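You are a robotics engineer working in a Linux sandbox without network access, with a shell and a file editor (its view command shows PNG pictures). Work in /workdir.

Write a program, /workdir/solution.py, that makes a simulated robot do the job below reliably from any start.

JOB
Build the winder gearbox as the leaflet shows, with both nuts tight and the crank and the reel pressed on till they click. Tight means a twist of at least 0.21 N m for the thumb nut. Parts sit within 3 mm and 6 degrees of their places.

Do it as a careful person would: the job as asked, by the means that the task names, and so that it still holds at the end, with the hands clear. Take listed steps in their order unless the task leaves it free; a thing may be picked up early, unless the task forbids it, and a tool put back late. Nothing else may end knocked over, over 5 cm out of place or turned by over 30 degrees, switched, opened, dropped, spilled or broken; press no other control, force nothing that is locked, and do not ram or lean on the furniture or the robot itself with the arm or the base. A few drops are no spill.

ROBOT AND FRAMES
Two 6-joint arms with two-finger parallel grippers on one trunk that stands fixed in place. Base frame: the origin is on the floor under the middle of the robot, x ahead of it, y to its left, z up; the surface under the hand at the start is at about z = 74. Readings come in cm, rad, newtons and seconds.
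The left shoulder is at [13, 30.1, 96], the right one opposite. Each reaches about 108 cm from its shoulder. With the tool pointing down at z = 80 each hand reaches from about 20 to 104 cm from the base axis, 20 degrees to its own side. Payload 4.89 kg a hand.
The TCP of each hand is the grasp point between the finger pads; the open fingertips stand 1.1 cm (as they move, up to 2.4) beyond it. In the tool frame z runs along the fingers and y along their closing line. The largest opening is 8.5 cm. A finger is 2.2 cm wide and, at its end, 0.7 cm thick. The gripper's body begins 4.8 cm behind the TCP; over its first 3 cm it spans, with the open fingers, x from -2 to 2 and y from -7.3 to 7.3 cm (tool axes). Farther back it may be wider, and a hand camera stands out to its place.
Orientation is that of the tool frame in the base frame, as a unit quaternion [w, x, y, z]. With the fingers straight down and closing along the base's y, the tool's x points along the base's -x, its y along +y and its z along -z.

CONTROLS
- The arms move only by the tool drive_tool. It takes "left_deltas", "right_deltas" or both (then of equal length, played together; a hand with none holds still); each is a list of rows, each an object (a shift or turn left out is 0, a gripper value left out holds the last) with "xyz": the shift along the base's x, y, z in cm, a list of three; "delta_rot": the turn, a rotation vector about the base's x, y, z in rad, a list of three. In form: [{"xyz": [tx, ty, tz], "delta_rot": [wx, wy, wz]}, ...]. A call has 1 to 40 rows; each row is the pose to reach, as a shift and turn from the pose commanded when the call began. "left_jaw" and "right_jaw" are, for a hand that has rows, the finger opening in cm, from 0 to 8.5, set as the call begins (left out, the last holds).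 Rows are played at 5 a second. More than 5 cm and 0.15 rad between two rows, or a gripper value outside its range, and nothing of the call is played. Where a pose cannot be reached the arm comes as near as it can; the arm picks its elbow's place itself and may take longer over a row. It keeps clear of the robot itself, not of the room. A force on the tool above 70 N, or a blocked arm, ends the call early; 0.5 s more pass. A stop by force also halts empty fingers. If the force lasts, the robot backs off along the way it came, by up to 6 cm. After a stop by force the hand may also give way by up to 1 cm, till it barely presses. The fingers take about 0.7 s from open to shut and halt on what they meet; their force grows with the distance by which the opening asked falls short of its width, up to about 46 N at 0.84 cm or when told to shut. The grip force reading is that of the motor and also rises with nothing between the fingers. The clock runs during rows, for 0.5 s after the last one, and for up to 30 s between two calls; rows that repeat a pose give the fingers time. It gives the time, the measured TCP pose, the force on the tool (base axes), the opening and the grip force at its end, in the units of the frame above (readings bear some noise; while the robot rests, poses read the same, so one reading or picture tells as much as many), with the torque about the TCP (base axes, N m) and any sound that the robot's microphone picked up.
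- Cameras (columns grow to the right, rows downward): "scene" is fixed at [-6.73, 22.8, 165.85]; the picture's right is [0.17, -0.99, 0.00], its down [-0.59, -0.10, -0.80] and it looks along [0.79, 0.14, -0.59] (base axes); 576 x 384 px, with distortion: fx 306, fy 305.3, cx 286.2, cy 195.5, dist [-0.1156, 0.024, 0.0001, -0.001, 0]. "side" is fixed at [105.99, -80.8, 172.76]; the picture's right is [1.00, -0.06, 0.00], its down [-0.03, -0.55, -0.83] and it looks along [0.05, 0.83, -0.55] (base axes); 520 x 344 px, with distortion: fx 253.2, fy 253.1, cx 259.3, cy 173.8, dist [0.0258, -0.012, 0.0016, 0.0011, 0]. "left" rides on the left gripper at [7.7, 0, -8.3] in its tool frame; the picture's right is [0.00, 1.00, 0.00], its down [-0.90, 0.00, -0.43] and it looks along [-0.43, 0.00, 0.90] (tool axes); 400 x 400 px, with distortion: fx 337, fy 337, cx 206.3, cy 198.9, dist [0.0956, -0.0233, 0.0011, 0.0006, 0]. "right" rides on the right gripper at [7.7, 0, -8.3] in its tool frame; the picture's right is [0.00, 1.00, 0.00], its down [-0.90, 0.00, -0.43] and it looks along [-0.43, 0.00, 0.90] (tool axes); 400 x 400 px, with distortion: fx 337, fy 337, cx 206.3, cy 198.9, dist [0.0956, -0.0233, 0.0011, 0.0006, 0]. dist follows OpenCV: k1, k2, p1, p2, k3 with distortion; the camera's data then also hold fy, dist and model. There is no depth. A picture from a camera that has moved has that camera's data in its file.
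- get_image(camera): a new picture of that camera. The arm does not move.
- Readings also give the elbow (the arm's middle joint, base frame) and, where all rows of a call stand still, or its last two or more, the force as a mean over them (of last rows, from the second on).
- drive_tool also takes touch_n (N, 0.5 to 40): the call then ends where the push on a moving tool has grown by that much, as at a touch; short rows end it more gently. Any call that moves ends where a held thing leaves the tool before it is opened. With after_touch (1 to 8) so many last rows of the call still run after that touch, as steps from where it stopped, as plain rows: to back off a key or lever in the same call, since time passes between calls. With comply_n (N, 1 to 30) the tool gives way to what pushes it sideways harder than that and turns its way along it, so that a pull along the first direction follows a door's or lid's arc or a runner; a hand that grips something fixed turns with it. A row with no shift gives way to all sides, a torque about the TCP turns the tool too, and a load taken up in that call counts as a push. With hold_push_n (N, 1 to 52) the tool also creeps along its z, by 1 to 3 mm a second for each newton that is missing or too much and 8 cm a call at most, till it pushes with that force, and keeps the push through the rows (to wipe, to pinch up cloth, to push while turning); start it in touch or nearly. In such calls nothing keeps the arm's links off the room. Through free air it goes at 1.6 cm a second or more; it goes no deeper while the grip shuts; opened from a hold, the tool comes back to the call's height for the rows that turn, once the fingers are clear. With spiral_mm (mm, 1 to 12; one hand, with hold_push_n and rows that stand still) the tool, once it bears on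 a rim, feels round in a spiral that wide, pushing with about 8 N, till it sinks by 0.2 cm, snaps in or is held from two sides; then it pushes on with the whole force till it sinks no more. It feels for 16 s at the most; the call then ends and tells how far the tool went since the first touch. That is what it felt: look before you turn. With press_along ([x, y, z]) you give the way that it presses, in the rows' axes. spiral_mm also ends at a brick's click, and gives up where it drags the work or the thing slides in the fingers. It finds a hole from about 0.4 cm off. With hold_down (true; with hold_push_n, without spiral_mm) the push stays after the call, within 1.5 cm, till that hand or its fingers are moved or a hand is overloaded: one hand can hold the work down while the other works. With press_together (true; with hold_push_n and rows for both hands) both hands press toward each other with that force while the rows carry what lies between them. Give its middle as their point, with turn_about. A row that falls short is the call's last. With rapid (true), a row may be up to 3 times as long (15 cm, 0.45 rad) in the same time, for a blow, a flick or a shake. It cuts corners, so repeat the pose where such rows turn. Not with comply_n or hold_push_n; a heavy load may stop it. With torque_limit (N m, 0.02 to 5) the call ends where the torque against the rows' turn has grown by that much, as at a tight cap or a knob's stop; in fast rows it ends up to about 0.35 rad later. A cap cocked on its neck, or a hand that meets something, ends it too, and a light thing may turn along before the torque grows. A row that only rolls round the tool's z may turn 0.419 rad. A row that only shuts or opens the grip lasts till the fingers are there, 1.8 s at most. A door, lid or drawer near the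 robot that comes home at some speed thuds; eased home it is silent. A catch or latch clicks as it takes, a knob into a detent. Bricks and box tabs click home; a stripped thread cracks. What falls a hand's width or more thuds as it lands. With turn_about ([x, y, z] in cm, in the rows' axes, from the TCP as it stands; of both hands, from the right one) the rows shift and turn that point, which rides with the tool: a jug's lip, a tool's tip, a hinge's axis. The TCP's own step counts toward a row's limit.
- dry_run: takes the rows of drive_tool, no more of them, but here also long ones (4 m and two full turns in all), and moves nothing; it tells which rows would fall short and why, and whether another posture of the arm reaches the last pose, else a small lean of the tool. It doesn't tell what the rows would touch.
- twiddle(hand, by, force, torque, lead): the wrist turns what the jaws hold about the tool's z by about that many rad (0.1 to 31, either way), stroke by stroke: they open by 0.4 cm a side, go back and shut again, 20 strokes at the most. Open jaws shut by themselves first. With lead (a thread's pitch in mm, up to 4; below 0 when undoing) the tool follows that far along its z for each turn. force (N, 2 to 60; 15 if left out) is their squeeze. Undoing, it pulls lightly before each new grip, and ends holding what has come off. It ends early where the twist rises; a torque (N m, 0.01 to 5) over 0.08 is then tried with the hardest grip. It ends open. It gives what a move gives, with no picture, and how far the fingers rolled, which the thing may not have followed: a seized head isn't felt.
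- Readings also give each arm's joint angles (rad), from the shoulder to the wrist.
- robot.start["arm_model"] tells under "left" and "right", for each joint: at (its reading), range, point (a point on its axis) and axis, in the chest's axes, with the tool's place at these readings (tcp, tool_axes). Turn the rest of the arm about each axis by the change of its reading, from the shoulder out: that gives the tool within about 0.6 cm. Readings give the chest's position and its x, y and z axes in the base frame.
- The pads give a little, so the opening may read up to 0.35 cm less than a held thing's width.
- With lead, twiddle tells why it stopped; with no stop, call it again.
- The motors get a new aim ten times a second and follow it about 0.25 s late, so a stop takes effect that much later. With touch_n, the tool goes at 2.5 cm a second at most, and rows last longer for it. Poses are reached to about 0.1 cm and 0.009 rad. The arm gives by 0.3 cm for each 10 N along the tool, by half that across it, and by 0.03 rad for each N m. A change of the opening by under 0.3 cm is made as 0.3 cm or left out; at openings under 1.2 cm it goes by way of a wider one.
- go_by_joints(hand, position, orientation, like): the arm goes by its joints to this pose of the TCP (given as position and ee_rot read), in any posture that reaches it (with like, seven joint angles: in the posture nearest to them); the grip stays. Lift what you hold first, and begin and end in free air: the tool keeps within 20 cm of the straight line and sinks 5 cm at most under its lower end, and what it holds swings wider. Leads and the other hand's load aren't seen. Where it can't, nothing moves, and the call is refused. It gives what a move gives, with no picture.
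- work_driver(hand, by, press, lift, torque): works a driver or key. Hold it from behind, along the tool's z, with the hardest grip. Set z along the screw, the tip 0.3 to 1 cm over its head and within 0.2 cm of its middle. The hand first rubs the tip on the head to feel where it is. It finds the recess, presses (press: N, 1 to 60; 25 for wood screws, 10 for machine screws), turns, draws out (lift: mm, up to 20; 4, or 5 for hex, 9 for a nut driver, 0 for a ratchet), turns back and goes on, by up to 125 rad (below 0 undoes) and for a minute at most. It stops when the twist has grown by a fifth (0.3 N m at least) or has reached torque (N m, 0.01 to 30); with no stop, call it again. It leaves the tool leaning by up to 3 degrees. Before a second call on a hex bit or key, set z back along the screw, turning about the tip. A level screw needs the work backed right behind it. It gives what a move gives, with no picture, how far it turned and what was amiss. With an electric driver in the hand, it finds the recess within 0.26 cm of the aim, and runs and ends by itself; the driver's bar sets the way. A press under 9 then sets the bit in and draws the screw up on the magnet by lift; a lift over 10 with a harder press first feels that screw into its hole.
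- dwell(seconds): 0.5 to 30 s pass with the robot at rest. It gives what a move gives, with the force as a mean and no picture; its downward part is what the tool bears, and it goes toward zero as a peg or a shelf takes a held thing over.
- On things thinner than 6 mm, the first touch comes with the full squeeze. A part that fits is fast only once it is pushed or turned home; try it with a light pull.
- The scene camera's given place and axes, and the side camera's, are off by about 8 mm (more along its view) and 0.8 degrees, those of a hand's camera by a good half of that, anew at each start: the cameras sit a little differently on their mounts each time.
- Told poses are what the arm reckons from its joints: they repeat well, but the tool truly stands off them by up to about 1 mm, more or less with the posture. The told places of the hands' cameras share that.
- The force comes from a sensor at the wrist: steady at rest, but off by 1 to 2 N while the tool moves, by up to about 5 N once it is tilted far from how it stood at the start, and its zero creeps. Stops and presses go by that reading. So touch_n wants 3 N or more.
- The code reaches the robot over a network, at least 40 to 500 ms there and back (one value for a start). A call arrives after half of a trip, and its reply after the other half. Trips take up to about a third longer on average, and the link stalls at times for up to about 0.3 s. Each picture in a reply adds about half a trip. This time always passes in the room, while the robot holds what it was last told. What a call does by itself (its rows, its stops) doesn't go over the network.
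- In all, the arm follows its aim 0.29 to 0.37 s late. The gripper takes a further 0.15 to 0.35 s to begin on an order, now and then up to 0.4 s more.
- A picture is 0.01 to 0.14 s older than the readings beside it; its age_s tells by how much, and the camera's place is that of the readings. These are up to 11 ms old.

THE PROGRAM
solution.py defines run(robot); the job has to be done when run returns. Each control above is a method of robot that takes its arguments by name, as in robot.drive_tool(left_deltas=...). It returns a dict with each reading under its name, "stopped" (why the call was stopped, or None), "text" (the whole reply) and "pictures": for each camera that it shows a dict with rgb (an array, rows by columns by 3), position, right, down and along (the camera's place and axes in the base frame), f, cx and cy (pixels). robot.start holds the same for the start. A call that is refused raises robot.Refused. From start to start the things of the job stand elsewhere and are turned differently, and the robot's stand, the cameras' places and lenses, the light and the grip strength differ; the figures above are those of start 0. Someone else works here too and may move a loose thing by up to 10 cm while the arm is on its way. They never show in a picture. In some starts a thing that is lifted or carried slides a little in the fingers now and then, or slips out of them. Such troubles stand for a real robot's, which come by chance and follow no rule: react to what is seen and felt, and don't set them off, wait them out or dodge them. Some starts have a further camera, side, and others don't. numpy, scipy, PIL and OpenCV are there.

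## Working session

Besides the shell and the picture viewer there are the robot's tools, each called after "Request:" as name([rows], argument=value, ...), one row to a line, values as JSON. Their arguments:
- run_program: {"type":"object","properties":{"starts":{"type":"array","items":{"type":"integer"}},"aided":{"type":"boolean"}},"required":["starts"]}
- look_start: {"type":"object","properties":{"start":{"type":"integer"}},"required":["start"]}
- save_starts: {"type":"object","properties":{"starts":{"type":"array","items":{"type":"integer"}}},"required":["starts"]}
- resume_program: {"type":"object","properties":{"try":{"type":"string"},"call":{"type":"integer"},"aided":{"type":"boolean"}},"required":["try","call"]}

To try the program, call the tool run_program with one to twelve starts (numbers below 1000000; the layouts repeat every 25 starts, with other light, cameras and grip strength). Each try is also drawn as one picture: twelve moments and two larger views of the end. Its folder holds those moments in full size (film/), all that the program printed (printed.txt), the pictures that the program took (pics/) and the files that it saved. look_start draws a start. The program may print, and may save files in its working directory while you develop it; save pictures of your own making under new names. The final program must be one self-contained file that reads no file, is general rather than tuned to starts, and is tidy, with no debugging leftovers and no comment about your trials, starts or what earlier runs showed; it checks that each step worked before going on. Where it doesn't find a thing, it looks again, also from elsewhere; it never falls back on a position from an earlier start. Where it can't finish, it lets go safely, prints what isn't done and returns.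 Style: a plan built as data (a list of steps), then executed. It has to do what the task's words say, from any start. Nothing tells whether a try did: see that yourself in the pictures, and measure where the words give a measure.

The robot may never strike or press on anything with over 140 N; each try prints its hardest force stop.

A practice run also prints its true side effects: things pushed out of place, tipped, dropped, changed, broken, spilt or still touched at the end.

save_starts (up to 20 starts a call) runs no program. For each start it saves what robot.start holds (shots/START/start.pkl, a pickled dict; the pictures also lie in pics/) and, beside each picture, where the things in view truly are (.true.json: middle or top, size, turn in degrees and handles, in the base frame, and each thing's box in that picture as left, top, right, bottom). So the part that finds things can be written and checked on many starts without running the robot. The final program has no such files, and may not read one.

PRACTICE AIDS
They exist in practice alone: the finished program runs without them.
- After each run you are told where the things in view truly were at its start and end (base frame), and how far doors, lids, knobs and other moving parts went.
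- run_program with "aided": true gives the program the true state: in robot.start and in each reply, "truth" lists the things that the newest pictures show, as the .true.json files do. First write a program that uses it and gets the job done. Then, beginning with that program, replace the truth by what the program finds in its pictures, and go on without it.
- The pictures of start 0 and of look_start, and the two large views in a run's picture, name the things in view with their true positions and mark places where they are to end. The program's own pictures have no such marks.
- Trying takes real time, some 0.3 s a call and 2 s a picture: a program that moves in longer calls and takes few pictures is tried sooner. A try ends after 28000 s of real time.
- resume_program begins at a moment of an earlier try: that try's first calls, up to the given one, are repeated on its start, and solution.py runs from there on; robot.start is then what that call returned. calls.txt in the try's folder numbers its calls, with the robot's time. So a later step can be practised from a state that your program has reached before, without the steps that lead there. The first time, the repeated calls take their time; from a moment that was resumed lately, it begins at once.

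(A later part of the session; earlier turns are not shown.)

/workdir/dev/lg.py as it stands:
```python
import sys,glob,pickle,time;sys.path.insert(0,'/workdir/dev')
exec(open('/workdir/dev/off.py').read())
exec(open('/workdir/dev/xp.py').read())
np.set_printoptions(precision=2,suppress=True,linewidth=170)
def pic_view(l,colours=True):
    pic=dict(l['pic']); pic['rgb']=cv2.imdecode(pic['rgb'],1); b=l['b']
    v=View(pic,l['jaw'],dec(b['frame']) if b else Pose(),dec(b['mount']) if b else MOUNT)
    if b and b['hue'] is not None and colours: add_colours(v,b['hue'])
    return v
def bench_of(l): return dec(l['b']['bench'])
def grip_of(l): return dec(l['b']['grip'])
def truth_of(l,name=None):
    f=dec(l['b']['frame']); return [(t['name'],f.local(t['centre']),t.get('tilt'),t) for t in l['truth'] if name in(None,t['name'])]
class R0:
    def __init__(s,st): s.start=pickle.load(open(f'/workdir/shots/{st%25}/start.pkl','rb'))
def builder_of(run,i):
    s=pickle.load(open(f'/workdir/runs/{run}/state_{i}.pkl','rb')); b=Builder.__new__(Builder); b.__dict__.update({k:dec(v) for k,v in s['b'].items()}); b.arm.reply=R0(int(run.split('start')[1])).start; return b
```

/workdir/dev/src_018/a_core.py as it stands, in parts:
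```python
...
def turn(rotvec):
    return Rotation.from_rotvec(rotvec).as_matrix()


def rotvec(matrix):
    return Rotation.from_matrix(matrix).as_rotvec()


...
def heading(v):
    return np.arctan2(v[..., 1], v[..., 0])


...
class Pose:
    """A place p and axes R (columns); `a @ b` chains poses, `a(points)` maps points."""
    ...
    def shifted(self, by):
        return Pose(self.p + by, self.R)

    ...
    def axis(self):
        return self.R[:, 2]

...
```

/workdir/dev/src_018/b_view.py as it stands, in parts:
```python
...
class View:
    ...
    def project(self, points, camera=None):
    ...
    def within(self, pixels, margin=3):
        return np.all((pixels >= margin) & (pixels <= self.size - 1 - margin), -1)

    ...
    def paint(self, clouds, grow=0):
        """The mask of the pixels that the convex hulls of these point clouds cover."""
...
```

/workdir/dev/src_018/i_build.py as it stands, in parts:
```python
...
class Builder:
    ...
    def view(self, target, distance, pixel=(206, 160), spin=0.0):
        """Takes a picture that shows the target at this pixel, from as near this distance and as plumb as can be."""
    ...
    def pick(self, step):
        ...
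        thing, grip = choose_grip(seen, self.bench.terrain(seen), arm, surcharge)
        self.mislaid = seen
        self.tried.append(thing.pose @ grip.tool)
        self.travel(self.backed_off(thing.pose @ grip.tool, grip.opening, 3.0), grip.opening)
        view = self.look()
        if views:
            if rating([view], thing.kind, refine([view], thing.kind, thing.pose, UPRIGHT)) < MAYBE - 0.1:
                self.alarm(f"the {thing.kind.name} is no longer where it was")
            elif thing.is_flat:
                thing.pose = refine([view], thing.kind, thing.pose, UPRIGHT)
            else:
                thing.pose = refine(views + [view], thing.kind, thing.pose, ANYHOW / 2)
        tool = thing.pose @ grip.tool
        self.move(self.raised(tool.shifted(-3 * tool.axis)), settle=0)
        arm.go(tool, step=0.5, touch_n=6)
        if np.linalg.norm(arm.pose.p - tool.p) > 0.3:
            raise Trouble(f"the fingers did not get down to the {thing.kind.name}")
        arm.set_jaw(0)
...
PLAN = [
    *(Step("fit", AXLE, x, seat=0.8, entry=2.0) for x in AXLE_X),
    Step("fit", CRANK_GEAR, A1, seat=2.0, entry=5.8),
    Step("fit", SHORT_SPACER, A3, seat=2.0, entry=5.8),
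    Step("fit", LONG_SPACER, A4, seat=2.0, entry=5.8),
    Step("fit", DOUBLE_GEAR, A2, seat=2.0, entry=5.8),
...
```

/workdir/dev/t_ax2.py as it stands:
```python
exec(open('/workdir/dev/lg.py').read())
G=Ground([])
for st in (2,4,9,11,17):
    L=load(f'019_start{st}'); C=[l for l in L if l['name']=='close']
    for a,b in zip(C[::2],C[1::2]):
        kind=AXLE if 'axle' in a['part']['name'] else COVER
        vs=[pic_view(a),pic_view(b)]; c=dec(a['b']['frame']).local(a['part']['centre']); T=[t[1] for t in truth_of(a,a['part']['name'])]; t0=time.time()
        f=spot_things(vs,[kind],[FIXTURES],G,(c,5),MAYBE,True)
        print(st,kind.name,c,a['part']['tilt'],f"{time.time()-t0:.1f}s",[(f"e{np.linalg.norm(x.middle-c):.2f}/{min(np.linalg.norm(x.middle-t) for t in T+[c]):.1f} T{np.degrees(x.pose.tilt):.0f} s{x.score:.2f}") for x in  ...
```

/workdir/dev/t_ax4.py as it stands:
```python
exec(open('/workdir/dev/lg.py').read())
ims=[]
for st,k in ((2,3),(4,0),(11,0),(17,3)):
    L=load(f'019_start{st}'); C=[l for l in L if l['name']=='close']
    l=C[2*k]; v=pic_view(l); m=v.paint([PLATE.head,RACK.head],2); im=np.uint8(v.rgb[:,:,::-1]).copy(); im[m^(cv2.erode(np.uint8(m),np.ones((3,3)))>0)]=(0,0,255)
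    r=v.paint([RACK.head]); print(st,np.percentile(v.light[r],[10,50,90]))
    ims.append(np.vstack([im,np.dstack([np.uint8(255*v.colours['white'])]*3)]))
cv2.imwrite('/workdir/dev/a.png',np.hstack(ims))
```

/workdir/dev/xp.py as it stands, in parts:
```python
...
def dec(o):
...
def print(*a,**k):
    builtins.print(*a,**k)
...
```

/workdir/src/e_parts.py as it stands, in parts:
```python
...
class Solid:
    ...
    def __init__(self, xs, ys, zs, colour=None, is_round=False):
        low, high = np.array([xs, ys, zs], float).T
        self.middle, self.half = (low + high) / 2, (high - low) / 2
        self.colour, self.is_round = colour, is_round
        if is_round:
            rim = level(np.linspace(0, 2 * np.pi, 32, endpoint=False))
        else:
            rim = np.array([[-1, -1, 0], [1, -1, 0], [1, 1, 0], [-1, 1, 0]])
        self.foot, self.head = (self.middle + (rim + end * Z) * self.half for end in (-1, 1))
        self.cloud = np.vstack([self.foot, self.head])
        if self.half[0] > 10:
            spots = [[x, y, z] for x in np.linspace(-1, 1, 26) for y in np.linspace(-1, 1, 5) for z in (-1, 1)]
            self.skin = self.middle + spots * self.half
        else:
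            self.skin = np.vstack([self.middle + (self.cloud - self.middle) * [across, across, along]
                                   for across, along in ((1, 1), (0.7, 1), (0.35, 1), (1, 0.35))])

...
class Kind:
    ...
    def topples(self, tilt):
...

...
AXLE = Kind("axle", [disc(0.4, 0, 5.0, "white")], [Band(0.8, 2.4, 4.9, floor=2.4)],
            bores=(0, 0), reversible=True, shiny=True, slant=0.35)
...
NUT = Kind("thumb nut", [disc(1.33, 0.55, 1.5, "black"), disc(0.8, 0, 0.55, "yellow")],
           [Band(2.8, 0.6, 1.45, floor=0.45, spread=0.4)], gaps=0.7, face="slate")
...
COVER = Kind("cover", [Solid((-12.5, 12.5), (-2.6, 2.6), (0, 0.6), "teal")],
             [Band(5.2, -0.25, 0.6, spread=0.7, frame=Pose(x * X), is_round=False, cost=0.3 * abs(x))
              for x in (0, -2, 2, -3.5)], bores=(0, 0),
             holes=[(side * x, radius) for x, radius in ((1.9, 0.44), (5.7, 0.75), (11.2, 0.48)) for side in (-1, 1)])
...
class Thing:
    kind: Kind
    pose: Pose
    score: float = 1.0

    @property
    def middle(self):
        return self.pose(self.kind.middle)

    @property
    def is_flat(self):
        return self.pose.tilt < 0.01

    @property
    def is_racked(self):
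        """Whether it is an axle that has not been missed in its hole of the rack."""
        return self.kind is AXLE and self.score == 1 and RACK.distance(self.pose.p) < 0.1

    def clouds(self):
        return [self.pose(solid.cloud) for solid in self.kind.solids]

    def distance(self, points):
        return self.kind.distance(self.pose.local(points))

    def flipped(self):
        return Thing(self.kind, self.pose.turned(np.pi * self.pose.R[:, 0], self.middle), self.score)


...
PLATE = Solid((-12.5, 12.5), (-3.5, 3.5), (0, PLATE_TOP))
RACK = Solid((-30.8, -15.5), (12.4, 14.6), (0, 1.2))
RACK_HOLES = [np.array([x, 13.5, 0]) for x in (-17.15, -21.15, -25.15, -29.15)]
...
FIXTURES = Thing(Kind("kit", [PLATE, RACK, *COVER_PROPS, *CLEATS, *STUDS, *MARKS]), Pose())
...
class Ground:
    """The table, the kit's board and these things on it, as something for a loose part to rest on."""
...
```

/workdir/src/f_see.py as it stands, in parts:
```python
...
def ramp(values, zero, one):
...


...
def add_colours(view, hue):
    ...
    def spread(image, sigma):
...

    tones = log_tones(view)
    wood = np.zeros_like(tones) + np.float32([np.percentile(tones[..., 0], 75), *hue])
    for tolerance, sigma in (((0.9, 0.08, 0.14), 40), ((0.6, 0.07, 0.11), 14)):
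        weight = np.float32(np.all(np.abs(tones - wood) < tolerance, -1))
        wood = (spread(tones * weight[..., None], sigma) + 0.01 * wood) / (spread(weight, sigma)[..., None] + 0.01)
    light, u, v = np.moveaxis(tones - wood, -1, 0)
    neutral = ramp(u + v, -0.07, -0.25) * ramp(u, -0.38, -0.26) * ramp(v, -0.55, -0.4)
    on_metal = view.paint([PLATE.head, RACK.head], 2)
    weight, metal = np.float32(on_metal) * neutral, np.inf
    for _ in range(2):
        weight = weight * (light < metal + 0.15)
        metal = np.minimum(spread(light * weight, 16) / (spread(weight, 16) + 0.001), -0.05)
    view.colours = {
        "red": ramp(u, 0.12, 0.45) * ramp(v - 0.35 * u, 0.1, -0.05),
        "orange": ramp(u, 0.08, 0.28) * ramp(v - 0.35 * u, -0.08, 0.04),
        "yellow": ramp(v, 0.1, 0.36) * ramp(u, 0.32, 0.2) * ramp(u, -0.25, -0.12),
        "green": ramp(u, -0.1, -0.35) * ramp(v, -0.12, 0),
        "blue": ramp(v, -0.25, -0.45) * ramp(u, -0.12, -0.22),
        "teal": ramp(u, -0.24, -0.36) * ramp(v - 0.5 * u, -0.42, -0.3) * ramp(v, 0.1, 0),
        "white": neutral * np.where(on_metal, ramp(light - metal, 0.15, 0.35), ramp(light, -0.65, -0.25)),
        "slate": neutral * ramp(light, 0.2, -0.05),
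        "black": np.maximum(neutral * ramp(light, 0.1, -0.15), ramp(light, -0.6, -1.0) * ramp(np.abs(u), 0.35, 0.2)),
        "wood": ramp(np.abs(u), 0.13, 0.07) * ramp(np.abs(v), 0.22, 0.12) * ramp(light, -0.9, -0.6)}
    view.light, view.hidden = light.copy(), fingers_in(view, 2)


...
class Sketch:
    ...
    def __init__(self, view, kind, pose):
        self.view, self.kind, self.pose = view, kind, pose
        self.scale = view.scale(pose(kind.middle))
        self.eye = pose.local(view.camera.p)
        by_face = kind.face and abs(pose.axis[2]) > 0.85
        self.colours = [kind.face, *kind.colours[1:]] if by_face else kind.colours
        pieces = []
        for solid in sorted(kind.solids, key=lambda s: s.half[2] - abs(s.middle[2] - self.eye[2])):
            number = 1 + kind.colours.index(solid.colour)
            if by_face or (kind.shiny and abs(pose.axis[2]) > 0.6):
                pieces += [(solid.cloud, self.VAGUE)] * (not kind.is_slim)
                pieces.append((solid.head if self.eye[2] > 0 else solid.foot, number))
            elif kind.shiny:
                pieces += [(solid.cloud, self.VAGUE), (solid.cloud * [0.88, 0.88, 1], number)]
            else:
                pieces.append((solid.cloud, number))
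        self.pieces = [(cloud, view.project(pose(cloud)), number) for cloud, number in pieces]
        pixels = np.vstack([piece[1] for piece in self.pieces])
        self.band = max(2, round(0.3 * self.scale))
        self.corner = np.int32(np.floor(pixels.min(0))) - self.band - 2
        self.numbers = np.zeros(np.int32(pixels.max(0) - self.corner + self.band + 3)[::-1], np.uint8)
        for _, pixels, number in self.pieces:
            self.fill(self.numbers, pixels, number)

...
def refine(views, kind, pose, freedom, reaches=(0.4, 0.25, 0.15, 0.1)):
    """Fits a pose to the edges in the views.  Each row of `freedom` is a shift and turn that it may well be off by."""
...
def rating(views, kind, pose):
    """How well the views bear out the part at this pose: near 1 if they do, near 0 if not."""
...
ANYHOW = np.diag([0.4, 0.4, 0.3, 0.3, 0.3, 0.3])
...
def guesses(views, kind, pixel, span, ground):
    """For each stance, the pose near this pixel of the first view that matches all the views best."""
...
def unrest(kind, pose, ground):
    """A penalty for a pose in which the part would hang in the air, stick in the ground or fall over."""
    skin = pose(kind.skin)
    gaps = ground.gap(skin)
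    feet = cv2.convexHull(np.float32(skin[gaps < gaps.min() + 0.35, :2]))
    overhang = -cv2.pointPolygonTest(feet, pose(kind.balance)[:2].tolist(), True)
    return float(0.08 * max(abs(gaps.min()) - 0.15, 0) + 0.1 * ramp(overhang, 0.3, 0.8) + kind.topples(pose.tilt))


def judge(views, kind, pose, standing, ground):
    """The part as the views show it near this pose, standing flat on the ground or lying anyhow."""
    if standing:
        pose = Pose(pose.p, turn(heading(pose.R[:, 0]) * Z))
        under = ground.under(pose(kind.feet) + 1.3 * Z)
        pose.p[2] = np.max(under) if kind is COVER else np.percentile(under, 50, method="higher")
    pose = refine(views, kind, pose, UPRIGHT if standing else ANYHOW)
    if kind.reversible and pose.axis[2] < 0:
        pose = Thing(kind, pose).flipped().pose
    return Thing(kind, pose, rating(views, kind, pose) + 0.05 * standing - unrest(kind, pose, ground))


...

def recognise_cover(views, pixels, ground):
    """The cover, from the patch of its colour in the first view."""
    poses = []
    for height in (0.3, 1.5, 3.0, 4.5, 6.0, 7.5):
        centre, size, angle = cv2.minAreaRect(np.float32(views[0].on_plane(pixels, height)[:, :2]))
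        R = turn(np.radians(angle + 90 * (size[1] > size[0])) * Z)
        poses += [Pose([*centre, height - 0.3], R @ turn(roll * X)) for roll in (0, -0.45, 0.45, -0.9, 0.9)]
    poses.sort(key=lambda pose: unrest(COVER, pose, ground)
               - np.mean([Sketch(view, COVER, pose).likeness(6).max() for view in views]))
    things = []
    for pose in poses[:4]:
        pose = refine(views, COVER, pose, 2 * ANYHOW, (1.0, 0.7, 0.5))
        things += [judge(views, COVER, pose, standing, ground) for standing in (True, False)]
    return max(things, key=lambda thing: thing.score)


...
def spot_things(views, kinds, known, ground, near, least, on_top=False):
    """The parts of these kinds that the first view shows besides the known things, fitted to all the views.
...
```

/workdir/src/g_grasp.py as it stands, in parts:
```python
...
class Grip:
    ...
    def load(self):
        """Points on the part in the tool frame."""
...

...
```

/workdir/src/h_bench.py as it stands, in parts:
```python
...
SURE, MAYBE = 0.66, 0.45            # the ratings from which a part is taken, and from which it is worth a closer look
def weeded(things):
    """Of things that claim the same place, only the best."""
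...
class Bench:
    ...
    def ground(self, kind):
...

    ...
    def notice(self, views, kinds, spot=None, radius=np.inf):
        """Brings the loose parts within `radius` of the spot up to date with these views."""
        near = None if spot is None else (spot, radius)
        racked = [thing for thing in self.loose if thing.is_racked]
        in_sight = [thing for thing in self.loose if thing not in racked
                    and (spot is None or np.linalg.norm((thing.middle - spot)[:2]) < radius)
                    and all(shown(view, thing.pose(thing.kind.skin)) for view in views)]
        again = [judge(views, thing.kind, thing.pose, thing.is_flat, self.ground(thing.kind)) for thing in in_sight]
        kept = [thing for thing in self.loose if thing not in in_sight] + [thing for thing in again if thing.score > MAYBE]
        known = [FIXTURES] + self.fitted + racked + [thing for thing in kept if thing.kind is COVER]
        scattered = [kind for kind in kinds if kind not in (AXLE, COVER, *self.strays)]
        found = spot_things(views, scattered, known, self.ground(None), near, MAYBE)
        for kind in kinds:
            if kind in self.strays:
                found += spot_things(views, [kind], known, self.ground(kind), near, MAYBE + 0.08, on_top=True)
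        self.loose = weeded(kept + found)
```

View /workdir/dev/a.png

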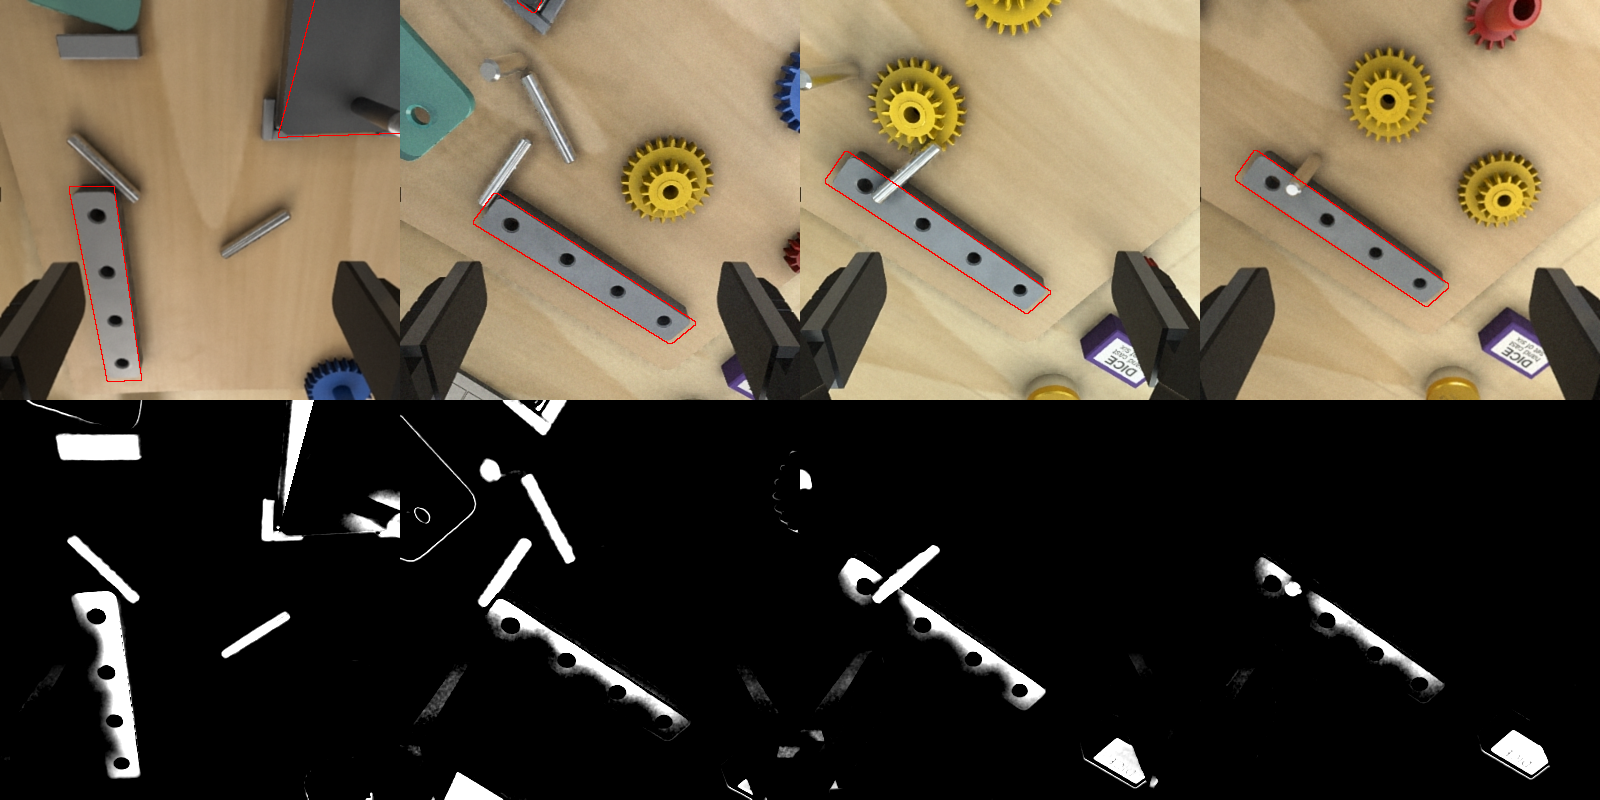

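```bash
cd /workdir; python3 - <<'EOF'
import re
p='src/f_see.py'; s=open(p).read()
old=s[s.index("    on_metal = view.paint([PLATE.head, RACK.head], 2)"):s.index("    view.colours = {")]
new='''    white = ramp(light, -0.65, -0.25)
    for surface, brightest in ((PLATE, -0.05), (RACK, 0.3)):
        near = surface.skin[view.within(view.project(surface.skin), -100)]
        on_metal = view.paint([near] if len(near) else [], 2)
        weight = np.float32(on_metal) * neutral
        for tolerance in (0.35, 0.2, 0.2):
            metal = np.minimum(spread(light * weight, 16) / (spread(weight, 16) + 0.001), brightest)
            weight = np.float32(on_metal & (np.abs(light - metal) < tolerance)) * neutral
        white = np.where(on_metal, ramp(light - metal, 0.15, 0.35), white)
'''
s=s.replace(old,new)
s=s.replace('''"white": neutral * np.where(on_metal, ramp(light - metal, 0.15, 0.35), ramp(light, -0.65, -0.25)),''','''"white": neutral * white,''')
s=s.replace('''                pieces += [(solid.cloud, self.VAGUE), (solid.cloud * [0.88, 0.88, 1], number)]''','''                pieces += [(solid.cloud, self.VAGUE), (solid.cloud * [*(1 - 0.085 / solid.half[:2]), 1], number)]''')
old=s[s.index("def judge(views"):s.index("def recognise_cover")]
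new='''def judge(views, kind, pose, is_level, ground):
    """The part as the views show it near this pose: level on the ground, upright or on its side, or else lying anyhow."""
    if is_level and kind.reversible and abs(pose.axis[2]) < 0.7:
        R = turn(heading(pose.axis) * Z) @ turn(np.pi / 2 * Y)
        pose = Pose(pose(kind.middle) - R @ kind.middle, R)
        under = ground.under(pose(np.linspace(0, kind.height * Z, 7)) + Z)
        pose.p[2] = np.median(under) + kind.solids[0].half[0]
    elif is_level:
        pose = Pose(pose.p, turn(heading(pose.R[:, 0]) * Z))
        under = ground.under(pose(kind.feet) + 1.3 * Z)
        pose.p[2] = np.max(under) if kind is COVER else np.percentile(under, 50, method="higher")
    pose = refine(views, kind, pose, LEVEL if is_level else ANYHOW)
    if kind.reversible and pose.axis[2] < 0:
        pose = Thing(kind, pose).flipped().pose
    return Thing(kind, pose, rating(views, kind, pose) + 0.05 * is_level - unrest(kind, pose, ground))


def recognise(views, kind, pixel, span, ground, least=0.35):
    """The part of this kind that the views show within `span` pixels of this pixel of the first, if any."""
    rated = guesses(views, kind, pixel, span, ground)
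    things, tried = [judge(views, kind, rated[0][1], True, ground)] if rated[0][0] > least else [], []
    for mark, pose in sorted(rated, key=lambda guess: -guess[0]):
        apart = [np.linalg.norm(rotvec(other.R.T @ pose.R)) if not kind.is_round else
                 np.linalg.norm(other.axis - pose.axis) for other in tried]
        if mark > least and len(tried) < 5 and min(apart, default=1) > 0.3:
            tried.append(pose)
            things.append(judge(views, kind, pose, False, ground))
            if kind.reversible and things[-1].pose.axis[2] < 0.35:
                things.append(judge(views, kind, things[-1].pose, True, ground))
    return max(things, key=lambda thing: thing.score, default=None)


'''
s=s.replace(old,new).replace("UPRIGHT","LEVEL")
s=s.replace("things += [judge(views, COVER, pose, standing, ground) for standing in (True, False)]","things += [judge(views, COVER, pose, is_level, ground) for is_level in (True, False)]")
open(p,'w').write(s)
p='src/e_parts.py'; s=open(p).read()
s=s.replace('''    @property
    def is_racked(self):''','''    @property
    def is_level(self):
        """Whether it stands upright or lies on its side, without leaning."""
        return self.is_flat or abs(self.pose.axis[2]) < 1e-6

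    @property
    def is_racked(self):''')
s=s.replace('''        if self.half[0] > 10:
            spots''','''        if self.half[0] > 7:
            spots''')
open(p,'w').write(s)
p='src/h_bench.py'; s=open(p).read()
s=s.replace("thing.pose, thing.is_flat, self.ground","thing.pose, thing.is_level, self.ground")
open(p,'w').write(s)
p='src/i_build.py'; s=open(p).read()
s=s.replace("UPRIGHT","LEVEL").replace("            elif thing.is_flat:\n                thing.pose = refine([view]","            elif thing.is_level:\n                thing.pose = refine([view]")
open(p,'w').write(s)
EOF
python3 dev/t_ax2.py | grep axle; python3 dev/t_ax4.py
```

```text
2 axle [-19.27   4.37   0.41] 90 0.4s ['e0.15/0.1 T90 s0.82']
2 axle [-1.77 -0.03  2.41] 90 0.4s ['e0.06/0.1 T90 s0.66']
2 axle [-14.77  12.87   0.41] 90 0.7s ['e0.06/0.1 T90 s0.76', 'e0.06/0.1 T90 s0.76']
2 axle [ 2.43 10.67  0.41] 90 0.0s []
4 axle [-15.13  11.19   0.39] 90 0.8s ['e0.29/0.3 T89 s0.75', 'e3.90/0.3 T87 s0.78']
4 axle [-2.49  0.35  2.39] 90 0.4s ['e0.16/0.2 T90 s0.84']
4 axle [-12.66   5.88   2.49] 0 0.7s ['e0.14/0.1 T0 s0.66']
4 axle [-15.42   7.23   0.39] 90 1.1s ['e4.02/0.2 T89 s0.78', 'e3.67/0.1 T0 s0.59', 'e3.98/0.1 T90 s0.74']
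9 axle [-23.81   9.63   0.39] 90 1.3s ['e0.11/0.1 T90 s0.80', 'e1.50/1.5 T90 s0.53', 'e0.11/0.1 T90 s0.80']
9 axle [-8.32  5.31  0.39] 90 0.4s []
9 axle [-11.22   4.96   2.49] 0 1.0s ['e0.09/0.1 T0 s0.72', 'e0.09/0.1 T0 s0.72', 'e3.56/0.0 T90 s0.65']
9 axle [ 1.72 -1.05  4.49] 0 0.3s ['e0.03/0.0 T0 s0.72']
11 axle [-18.58  10.96   1.48] 86 0.4s ['e0.29/0.3 T80 s0.60']
11 axle [-13.35   8.7    2.48] 0 0.2s ['e0.06/0.1 T0 s0.76']
11 axle [-5.7  -6.99  0.38] 90 0.4s ['e0.14/0.1 T90 s0.80']
11 axle [-0.05 -1.19  2.38] 90 0.4s ['e0.32/0.3 T89 s0.81']
17 axle [-8.23  6.1   0.41] 90 0.2s []
17 axle [-2.44  1.57  4.51] 0 0.2s ['e0.07/0.1 T0 s0.78']
17 axle [-6.39  6.95  0.41] 90 0.2s []
17 axle [-18.34  10.85   2.51] 0 0.2s ['e0.08/0.1 T0 s0.62']
2 [-0.37  0.08  0.27]
4 [-0.3  -0.02  0.21]
11 [-0.29 -0.01  0.22]
17 [-0.21  0.02  0.18]
```

View /workdir/dev/a.png

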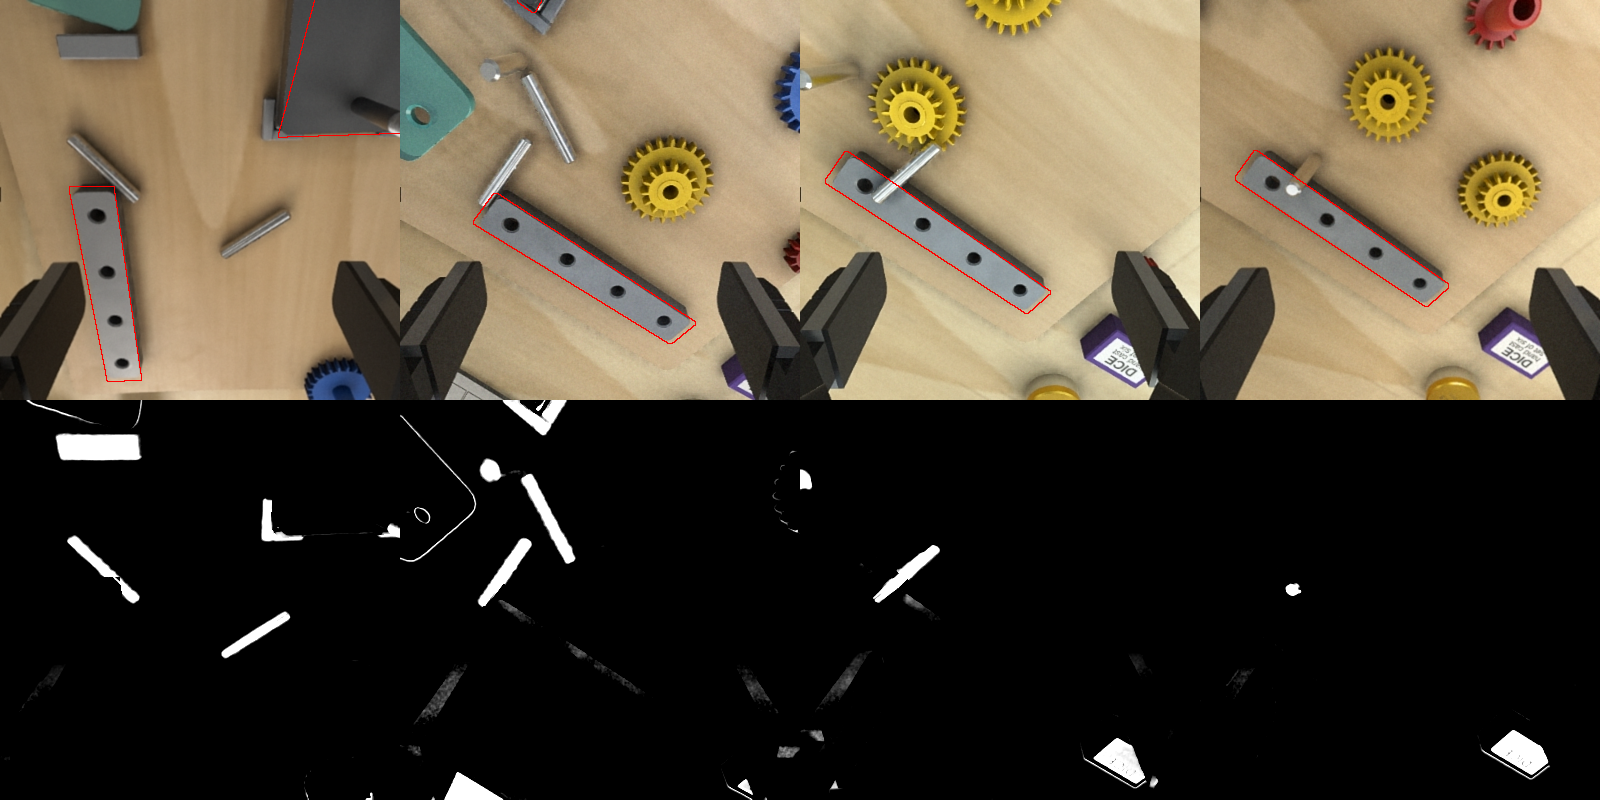

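```bash
cd /workdir; sed -i 's|return float(0.08 \* max(abs(gaps.min()) - 0.15, 0)|return float(0.2 * np.clip(abs(gaps.min()) - 0.1, 0, 0.4) + 0.05 * abs(gaps.min())|' src/f_see.py; grep -n "overhang, 0.3" src/f_see.py; python3 dev/t_ax2.py | cut -c1-120 > /tmp/a.txt &
cat > dev/t_ax5.py <<'EOF'
# axles in first surveys (all four racked): found / false
exec(open('/workdir/dev/lg.py').read())
for run in sorted(glob.glob('/workdir/runs/018_*')):
    run=run.split('/')[-1]; L=load(run); S=[l for l in L if 'survey' in l['name']][:8]; B=dec(pickle.load(open(f'/workdir/runs/{run}/state_0.pkl','rb'))['b']['bench'])
    known=[FIXTURES]+[t for t in B.loose if t.kind is not AXLE]; out=[]; t0=time.time()
    for l in S: out+=spot_things([pic_view(l)],[AXLE],known,Ground([]),None,MAYBE+.08,True)
    out=weeded(out); d=[min(np.linalg.norm(t.pose.p-h) for h in RACK_HOLES) for t in out]
    print(run,f'{time.time()-t0:.0f}s','rack',[f'{t.score:.2f}/{e:.1f}' for t,e in zip(out,d) if e<1],'false',[f'{t.middle.round().astype(int)}T{np.degrees(t.pose.tilt):.0f} {t.score:.2f}' for t,e in zip(out,d) if e>=1])
EOF
python3 dev/t_ax5.py; wait; cat /tmp/a.txt
```

```text
244:    return float(0.2 * np.clip(abs(gaps.min()) - 0.1, 0, 0.4) + 0.05 * abs(gaps.min()) + 0.1 * ramp(overhang, 0.3, 0.8) + kind.topples(pose.tilt))
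018_start1 4s rack ['0.83/0.1', '0.83/0.1', '0.82/0.1', '0.78/0.1'] false []
018_start10 4s rack ['0.86/0.1', '0.85/0.1', '0.83/0.1', '0.78/0.1'] false ['[-19  18   1]T52 0.64', '[-41  13  -1]T90 0.54']
018_start12 5s rack [] false ['[37 14  2]T0 0.54']
018_start15 4s rack ['0.84/0.2', '0.79/0.2', '0.79/0.2', '0.77/0.2'] false []
018_start18 4s rack ['0.85/0.1', '0.85/0.1', '0.82/0.1', '0.81/0.1'] false []
018_start19 5s rack ['0.84/0.2', '0.84/0.2', '0.84/0.2', '0.80/0.2'] false ['[-13  13   0]T90 0.55']
018_start2 3s rack [] false []
018_start21 5s rack ['0.84/0.2', '0.84/0.1', '0.70/0.2'] false ['[ 0 16  0]T90 0.58', '[ 6 16  0]T90 0.53']
018_start22 6s rack ['0.87/0.0', '0.85/0.1', '0.80/0.0', '0.76/0.0'] false ['[ 5 16  0]T90 0.61', '[-6 16  0]T90 0.60', '[-41  13  -1]T90 0.56', '[10 16  0]T90 0.56']
018_start3 5s rack ['0.85/0.1', '0.82/0.1', '0.81/0.1', '0.78/0.1'] false ['[ 5 16  0]T90 0.56', '[10 16  0]T90 0.55', '[-1 16  0]T90 0.54']
018_start5 4s rack ['0.83/0.1', '0.81/0.2', '0.80/0.1', '0.79/0.2'] false ['[-13  13   0]T90 0.62', '[-23  17   2]T53 0.57', '[-32  17   2]T54 0.53']
018_start8 5s rack ['0.83/0.1', '0.82/0.1', '0.82/0.1', '0.79/0.1'] false ['[-32  17   2]T54 0.58']
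2 axle [-19.27   4.37   0.41] 90 0.4s ['e0.15/0.1 T90 s0.82']
2 cover [4.53 9.37 1.21] 6 0.8s ['e0.32/0.3 T14 s0.66']
2 axle [-1.77 -0.03  2.41] 90 0.4s ['e0.06/0.1 T90 s0.66']
2 axle [-14.77  12.87   0.41] 90 0.7s ['e0.06/0.1 T90 s0.74', 'e0.06/0.1 T90 s0.74']
2 axle [ 2.43 10.67  0.41] 90 0.0s []
4 axle [-15.13  11.19   0.39] 90 0.7s ['e0.29/0.3 T89 s0.74', 'e3.90/0.3 T87 s0.78']
4 axle [-2.49  0.35  2.39] 90 0.4s ['e0.16/0.2 T90 s0.84']
4 axle [-12.66   5.88   2.49] 0 0.6s ['e0.14/0.1 T0 s0.66']
4 axle [-15.42   7.23   0.39] 90 0.9s ['e4.02/0.2 T89 s0.77', 'e3.67/0.1 T0 s0.59', 'e0.21/0.2 T88 s0.73']
4 cover [0.28 7.63 1.89] 5 0.8s ['e0.25/0.2 T9 s0.73']
9 axle [-23.81   9.63   0.39] 90 1.0s ['e0.11/0.1 T90 s0.80', 'e1.50/1.5 T90 s0.49', 'e0.11/0.1 T90 s0.80']
9 cover [ 7.52 10.83  1.59] 4 0.7s ['e0.33/0.3 T6 s0.69']
9 axle [-8.32  5.31  0.39] 90 0.3s []
9 axle [-11.22   4.96   2.49] 0 0.9s ['e0.09/0.1 T0 s0.72', 'e0.09/0.1 T0 s0.72', 'e3.56/0.0 T90 s0.61']
9 axle [ 1.72 -1.05  4.49] 0 0.2s ['e0.03/0.0 T0 s0.72']
11 axle [-18.58  10.96   1.48] 86 0.3s ['e0.31/0.3 T83 s0.53']
11 cover [4.33 6.31 1.98] 6 0.7s ['e0.14/0.1 T9 s0.81']
11 axle [-13.35   8.7    2.48] 0 0.2s ['e0.06/0.1 T0 s0.76']
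11 axle [-5.7  -6.99  0.38] 90 0.3s ['e0.14/0.1 T90 s0.80']
11 axle [-0.05 -1.19  2.38] 90 0.4s ['e0.31/0.3 T89 s0.80']
17 axle [-8.23  6.1   0.41] 90 0.2s []
17 axle [-2.44  1.57  4.51] 0 0.2s ['e0.07/0.1 T0 s0.78']
17 axle [-6.39  6.95  0.41] 90 0.2s []
17 axle [-18.34  10.85   2.51] 0 0.2s ['e0.08/0.1 T0 s0.62']
17 cover [2.52 7.08 1.21] 12 0.8s ['e1.15/1.1 T0 s0.67']
```

```bash
cd /workdir; python3 - <<'EOF'
p='src/f_see.py'; s=open(p).read()
old=s[s.index("    return float(0.2 * np.clip(abs(gaps.min())"):s.index("def judge(views")]
new='''    is_askew = kind.reversible and 1e-6 < abs(pose.axis[2]) < 0.09
    return float(0.08 * max(abs(gaps.min()) - 0.15, 0) + 0.1 * ramp(overhang, 0.3, 0.8) + 0.07 * is_askew
                 + kind.topples(pose.tilt))


'''
open(p,'w').write(s.replace(old,new))
EOF
python3 dev/t_ax2.py | cut -c1-120 | grep -v '\[\]' > /tmp/a.txt &
cat > dev/t_ax4.py <<'EOF'
exec(open('/workdir/dev/lg.py').read())
ims=[]
for st,k in ((2,0),(2,1),(12,1),(12,2)):
    L=load(f'018_start{st}'); l=[l for l in L if 'survey' in l['name']][k]; v=pic_view(l)
    ims.append(np.vstack([np.uint8(v.rgb[:,:,::-1]),np.dstack([np.uint8(255*v.colours['white'])]*3)]))
cv2.imwrite('/workdir/dev/a.png',np.hstack(ims))
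EOF
python3 dev/t_ax4.py; wait; cat /tmp/a.txt
```

```text
2 axle [-19.27   4.37   0.41] 90 0.3s ['e0.15/0.1 T90 s0.82']
2 cover [4.53 9.37 1.21] 6 0.9s ['e0.32/0.3 T14 s0.73']
2 axle [-1.77 -0.03  2.41] 90 0.4s ['e0.06/0.1 T90 s0.66']
2 axle [-14.77  12.87   0.41] 90 0.7s ['e0.06/0.1 T90 s0.76', 'e0.06/0.1 T90 s0.76']
4 axle [-15.13  11.19   0.39] 90 0.8s ['e0.18/0.2 T90 s0.72', 'e3.91/0.2 T90 s0.74']
4 axle [-2.49  0.35  2.39] 90 0.4s ['e0.16/0.2 T90 s0.84']
4 axle [-12.66   5.88   2.49] 0 0.7s ['e0.14/0.1 T0 s0.66']
4 axle [-15.42   7.23   0.39] 90 1.0s ['e4.15/0.2 T90 s0.78', 'e3.67/0.1 T0 s0.59', 'e3.98/0.1 T90 s0.74']
4 cover [0.28 7.63 1.89] 5 0.9s ['e0.23/0.2 T9 s0.78']
9 axle [-23.81   9.63   0.39] 90 1.2s ['e0.11/0.1 T90 s0.80', 'e1.50/1.5 T90 s0.53', 'e0.11/0.1 T90 s0.80']
9 cover [ 7.52 10.83  1.59] 4 0.8s ['e0.31/0.3 T6 s0.76']
9 axle [-11.22   4.96   2.49] 0 1.0s ['e0.09/0.1 T0 s0.72', 'e0.09/0.1 T0 s0.72', 'e3.56/0.0 T90 s0.65']
9 axle [ 1.72 -1.05  4.49] 0 0.3s ['e0.03/0.0 T0 s0.72']
11 axle [-18.58  10.96   1.48] 86 0.4s ['e0.29/0.3 T80 s0.60']
11 cover [4.33 6.31 1.98] 6 0.8s ['e0.14/0.1 T9 s0.85']
11 axle [-13.35   8.7    2.48] 0 0.2s ['e0.06/0.1 T0 s0.76']
11 axle [-5.7  -6.99  0.38] 90 0.3s ['e0.14/0.1 T90 s0.80']
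11 axle [-0.05 -1.19  2.38] 90 0.4s ['e0.32/0.3 T89 s0.74']
17 axle [-2.44  1.57  4.51] 0 0.2s ['e0.07/0.1 T0 s0.78']
17 axle [-18.34  10.85   2.51] 0 0.2s ['e0.08/0.1 T0 s0.62']
17 cover [2.52 7.08 1.21] 12 0.8s ['e0.26/0.3 T5 s0.73']
```

View /workdir/dev/a.png

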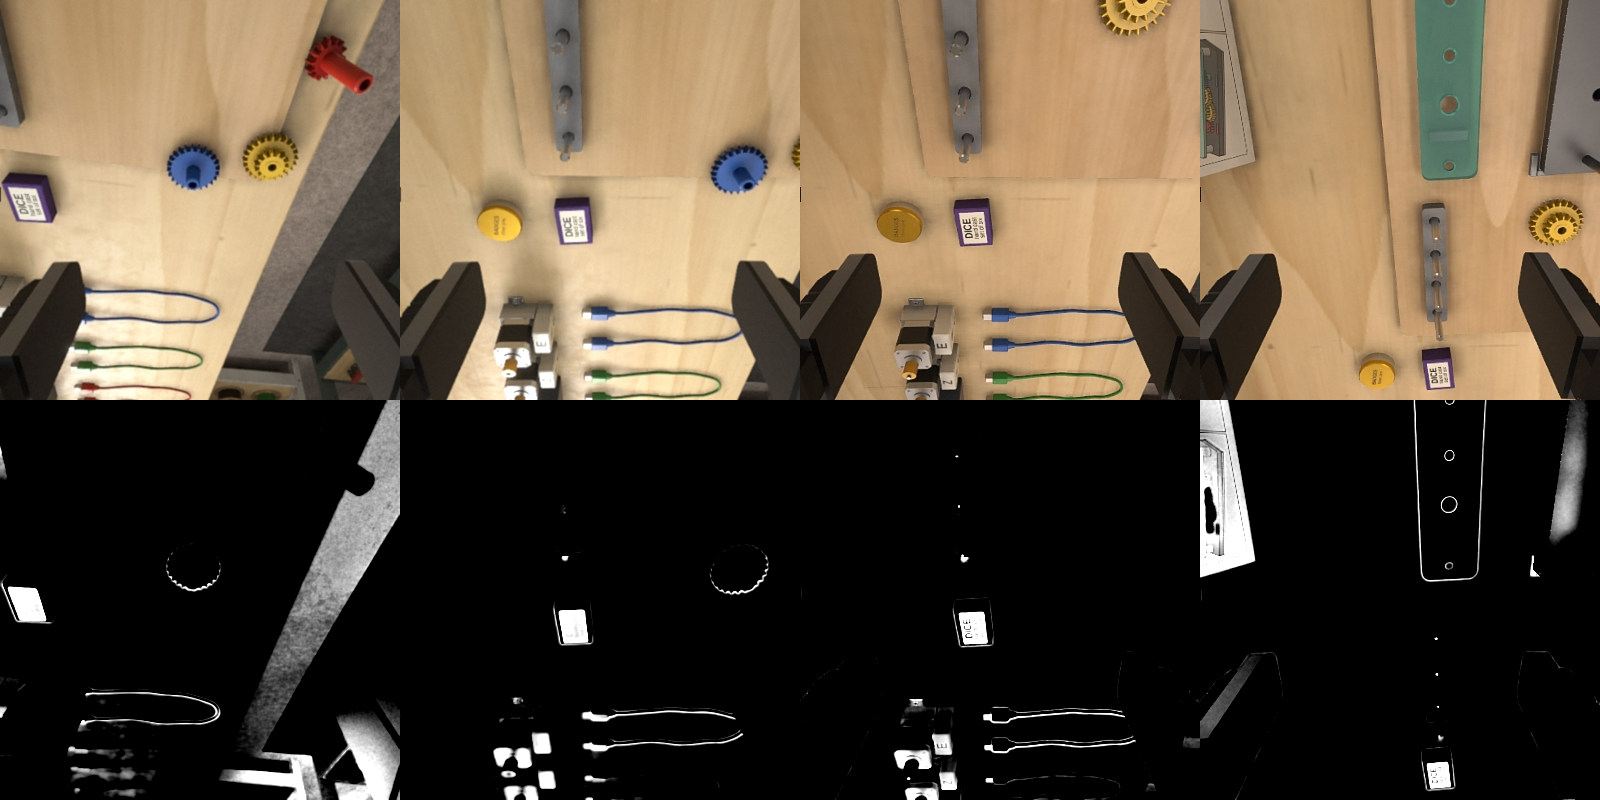

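```bash
cd /workdir; cat > dev/t_left.py <<'EOF'
exec(open('/workdir/dev/lg.py').read())
import collections
R=collections.defaultdict(list); ims=[]
for run in sorted(glob.glob('/workdir/runs/'+sys.argv[1])):
    run=run.split('/')[-1]
    for l in load(run):
        if l['name'].endswith('let_go'):
            t=bench_of(l).fitted[-1]; k=t.kind; v=pic_view(l); pose=t.pose
            if k is NUT: pose=pose.shifted(-.75*Z)
            def m(q): return rating([v],k,refine([v],k,q,LEVEL/2,(.25,.15)))
            R[l['step']].append([m(pose),m(pose.shifted(.8*Z)),m(pose.shifted([0,0,2]))])
            if run.endswith('start1') and l['step'] in(0,4,5,7,8,9,10,11,13,14,16,18): ims.append(cv2.resize(np.uint8(v.rgb[:,:,::-1]),(266,266)))
for k,rows in R.items():
    a=np.array(rows,float); print(k,PLAN[k].kind.name,len(a),'at seat',np.percentile(a[:,0],[0,15,50]),' .8 up',np.percentile(a[:,1],[50,100]),' 2 up',np.percentile(a[:,2],[50,100]))
cv2.imwrite('/workdir/dev/a.png',np.vstack([np.hstack(ims[:6]),np.hstack(ims[6:12])]))
EOF
python3 dev/t_left.py '018*'
```

```text
0 axle 12 at seat [0.43 0.51 0.6 ]  .8 up [-0.01  0.09]  2 up [0.   0.02]
1 axle 12 at seat [0.31 0.45 0.61]  .8 up [0.01 0.05]  2 up [0.   0.03]
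2 axle 12 at seat [0.27 0.38 0.5 ]  .8 up [-0.01  0.02]  2 up [0.   0.41]
3 axle 11 at seat [0.36 0.4  0.43]  .8 up [-0.01  0.02]  2 up [0.29 0.4 ]
4 crank gear 11 at seat [0.57 0.81 0.82]  .8 up [0.63 0.68]  2 up [0.3  0.32]
5 short spacer 11 at seat [0.17 0.53 0.55]  .8 up [0.25 0.32]  2 up [0.02 0.1 ]
6 long spacer 10 at seat [0.63 0.64 0.66]  .8 up [0.54 0.62]  2 up [0.05 0.08]
7 double gear 10 at seat [0.7  0.71 0.72]  .8 up [0.63 0.65]  2 up [0.12 0.17]
8 double gear 10 at seat [0.51 0.52 0.52]  .8 up [0.34 0.4 ]  2 up [0.24 0.26]
9 short spacer 10 at seat [0.19 0.22 0.31]  .8 up [0.03 0.15]  2 up [0.07 0.16]
10 reel gear 10 at seat [0.59 0.59 0.61]  .8 up [0.59 0.67]  2 up [0.21 0.3 ]
11 pillar 10 at seat [0.62 0.65 0.68]  .8 up [0.23 0.25]  2 up [0.15 0.18]
12 pillar 10 at seat [0.67 0.68 0.69]  .8 up [0.26 0.27]  2 up [-0.22  0.11]
13 cover 10 at seat [0.62 0.65 0.68]  .8 up [0.52 0.54]  2 up [0.44 0.46]
14 thumb nut 10 at seat [0.36 0.38 0.39]  .8 up [0.22 0.31]  2 up [0.07 0.18]
15 thumb nut 10 at seat [0.37 0.39 0.41]  .8 up [0.21 0.37]  2 up [0.03 0.06]
16 crank 10 at seat [0.7  0.71 0.77]  .8 up [0.62 0.66]  2 up [0.3  0.31]
18 reel 10 at seat [0.59 0.69 0.72]  .8 up [0.54 0.56]  2 up [0.51 0.54]
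```

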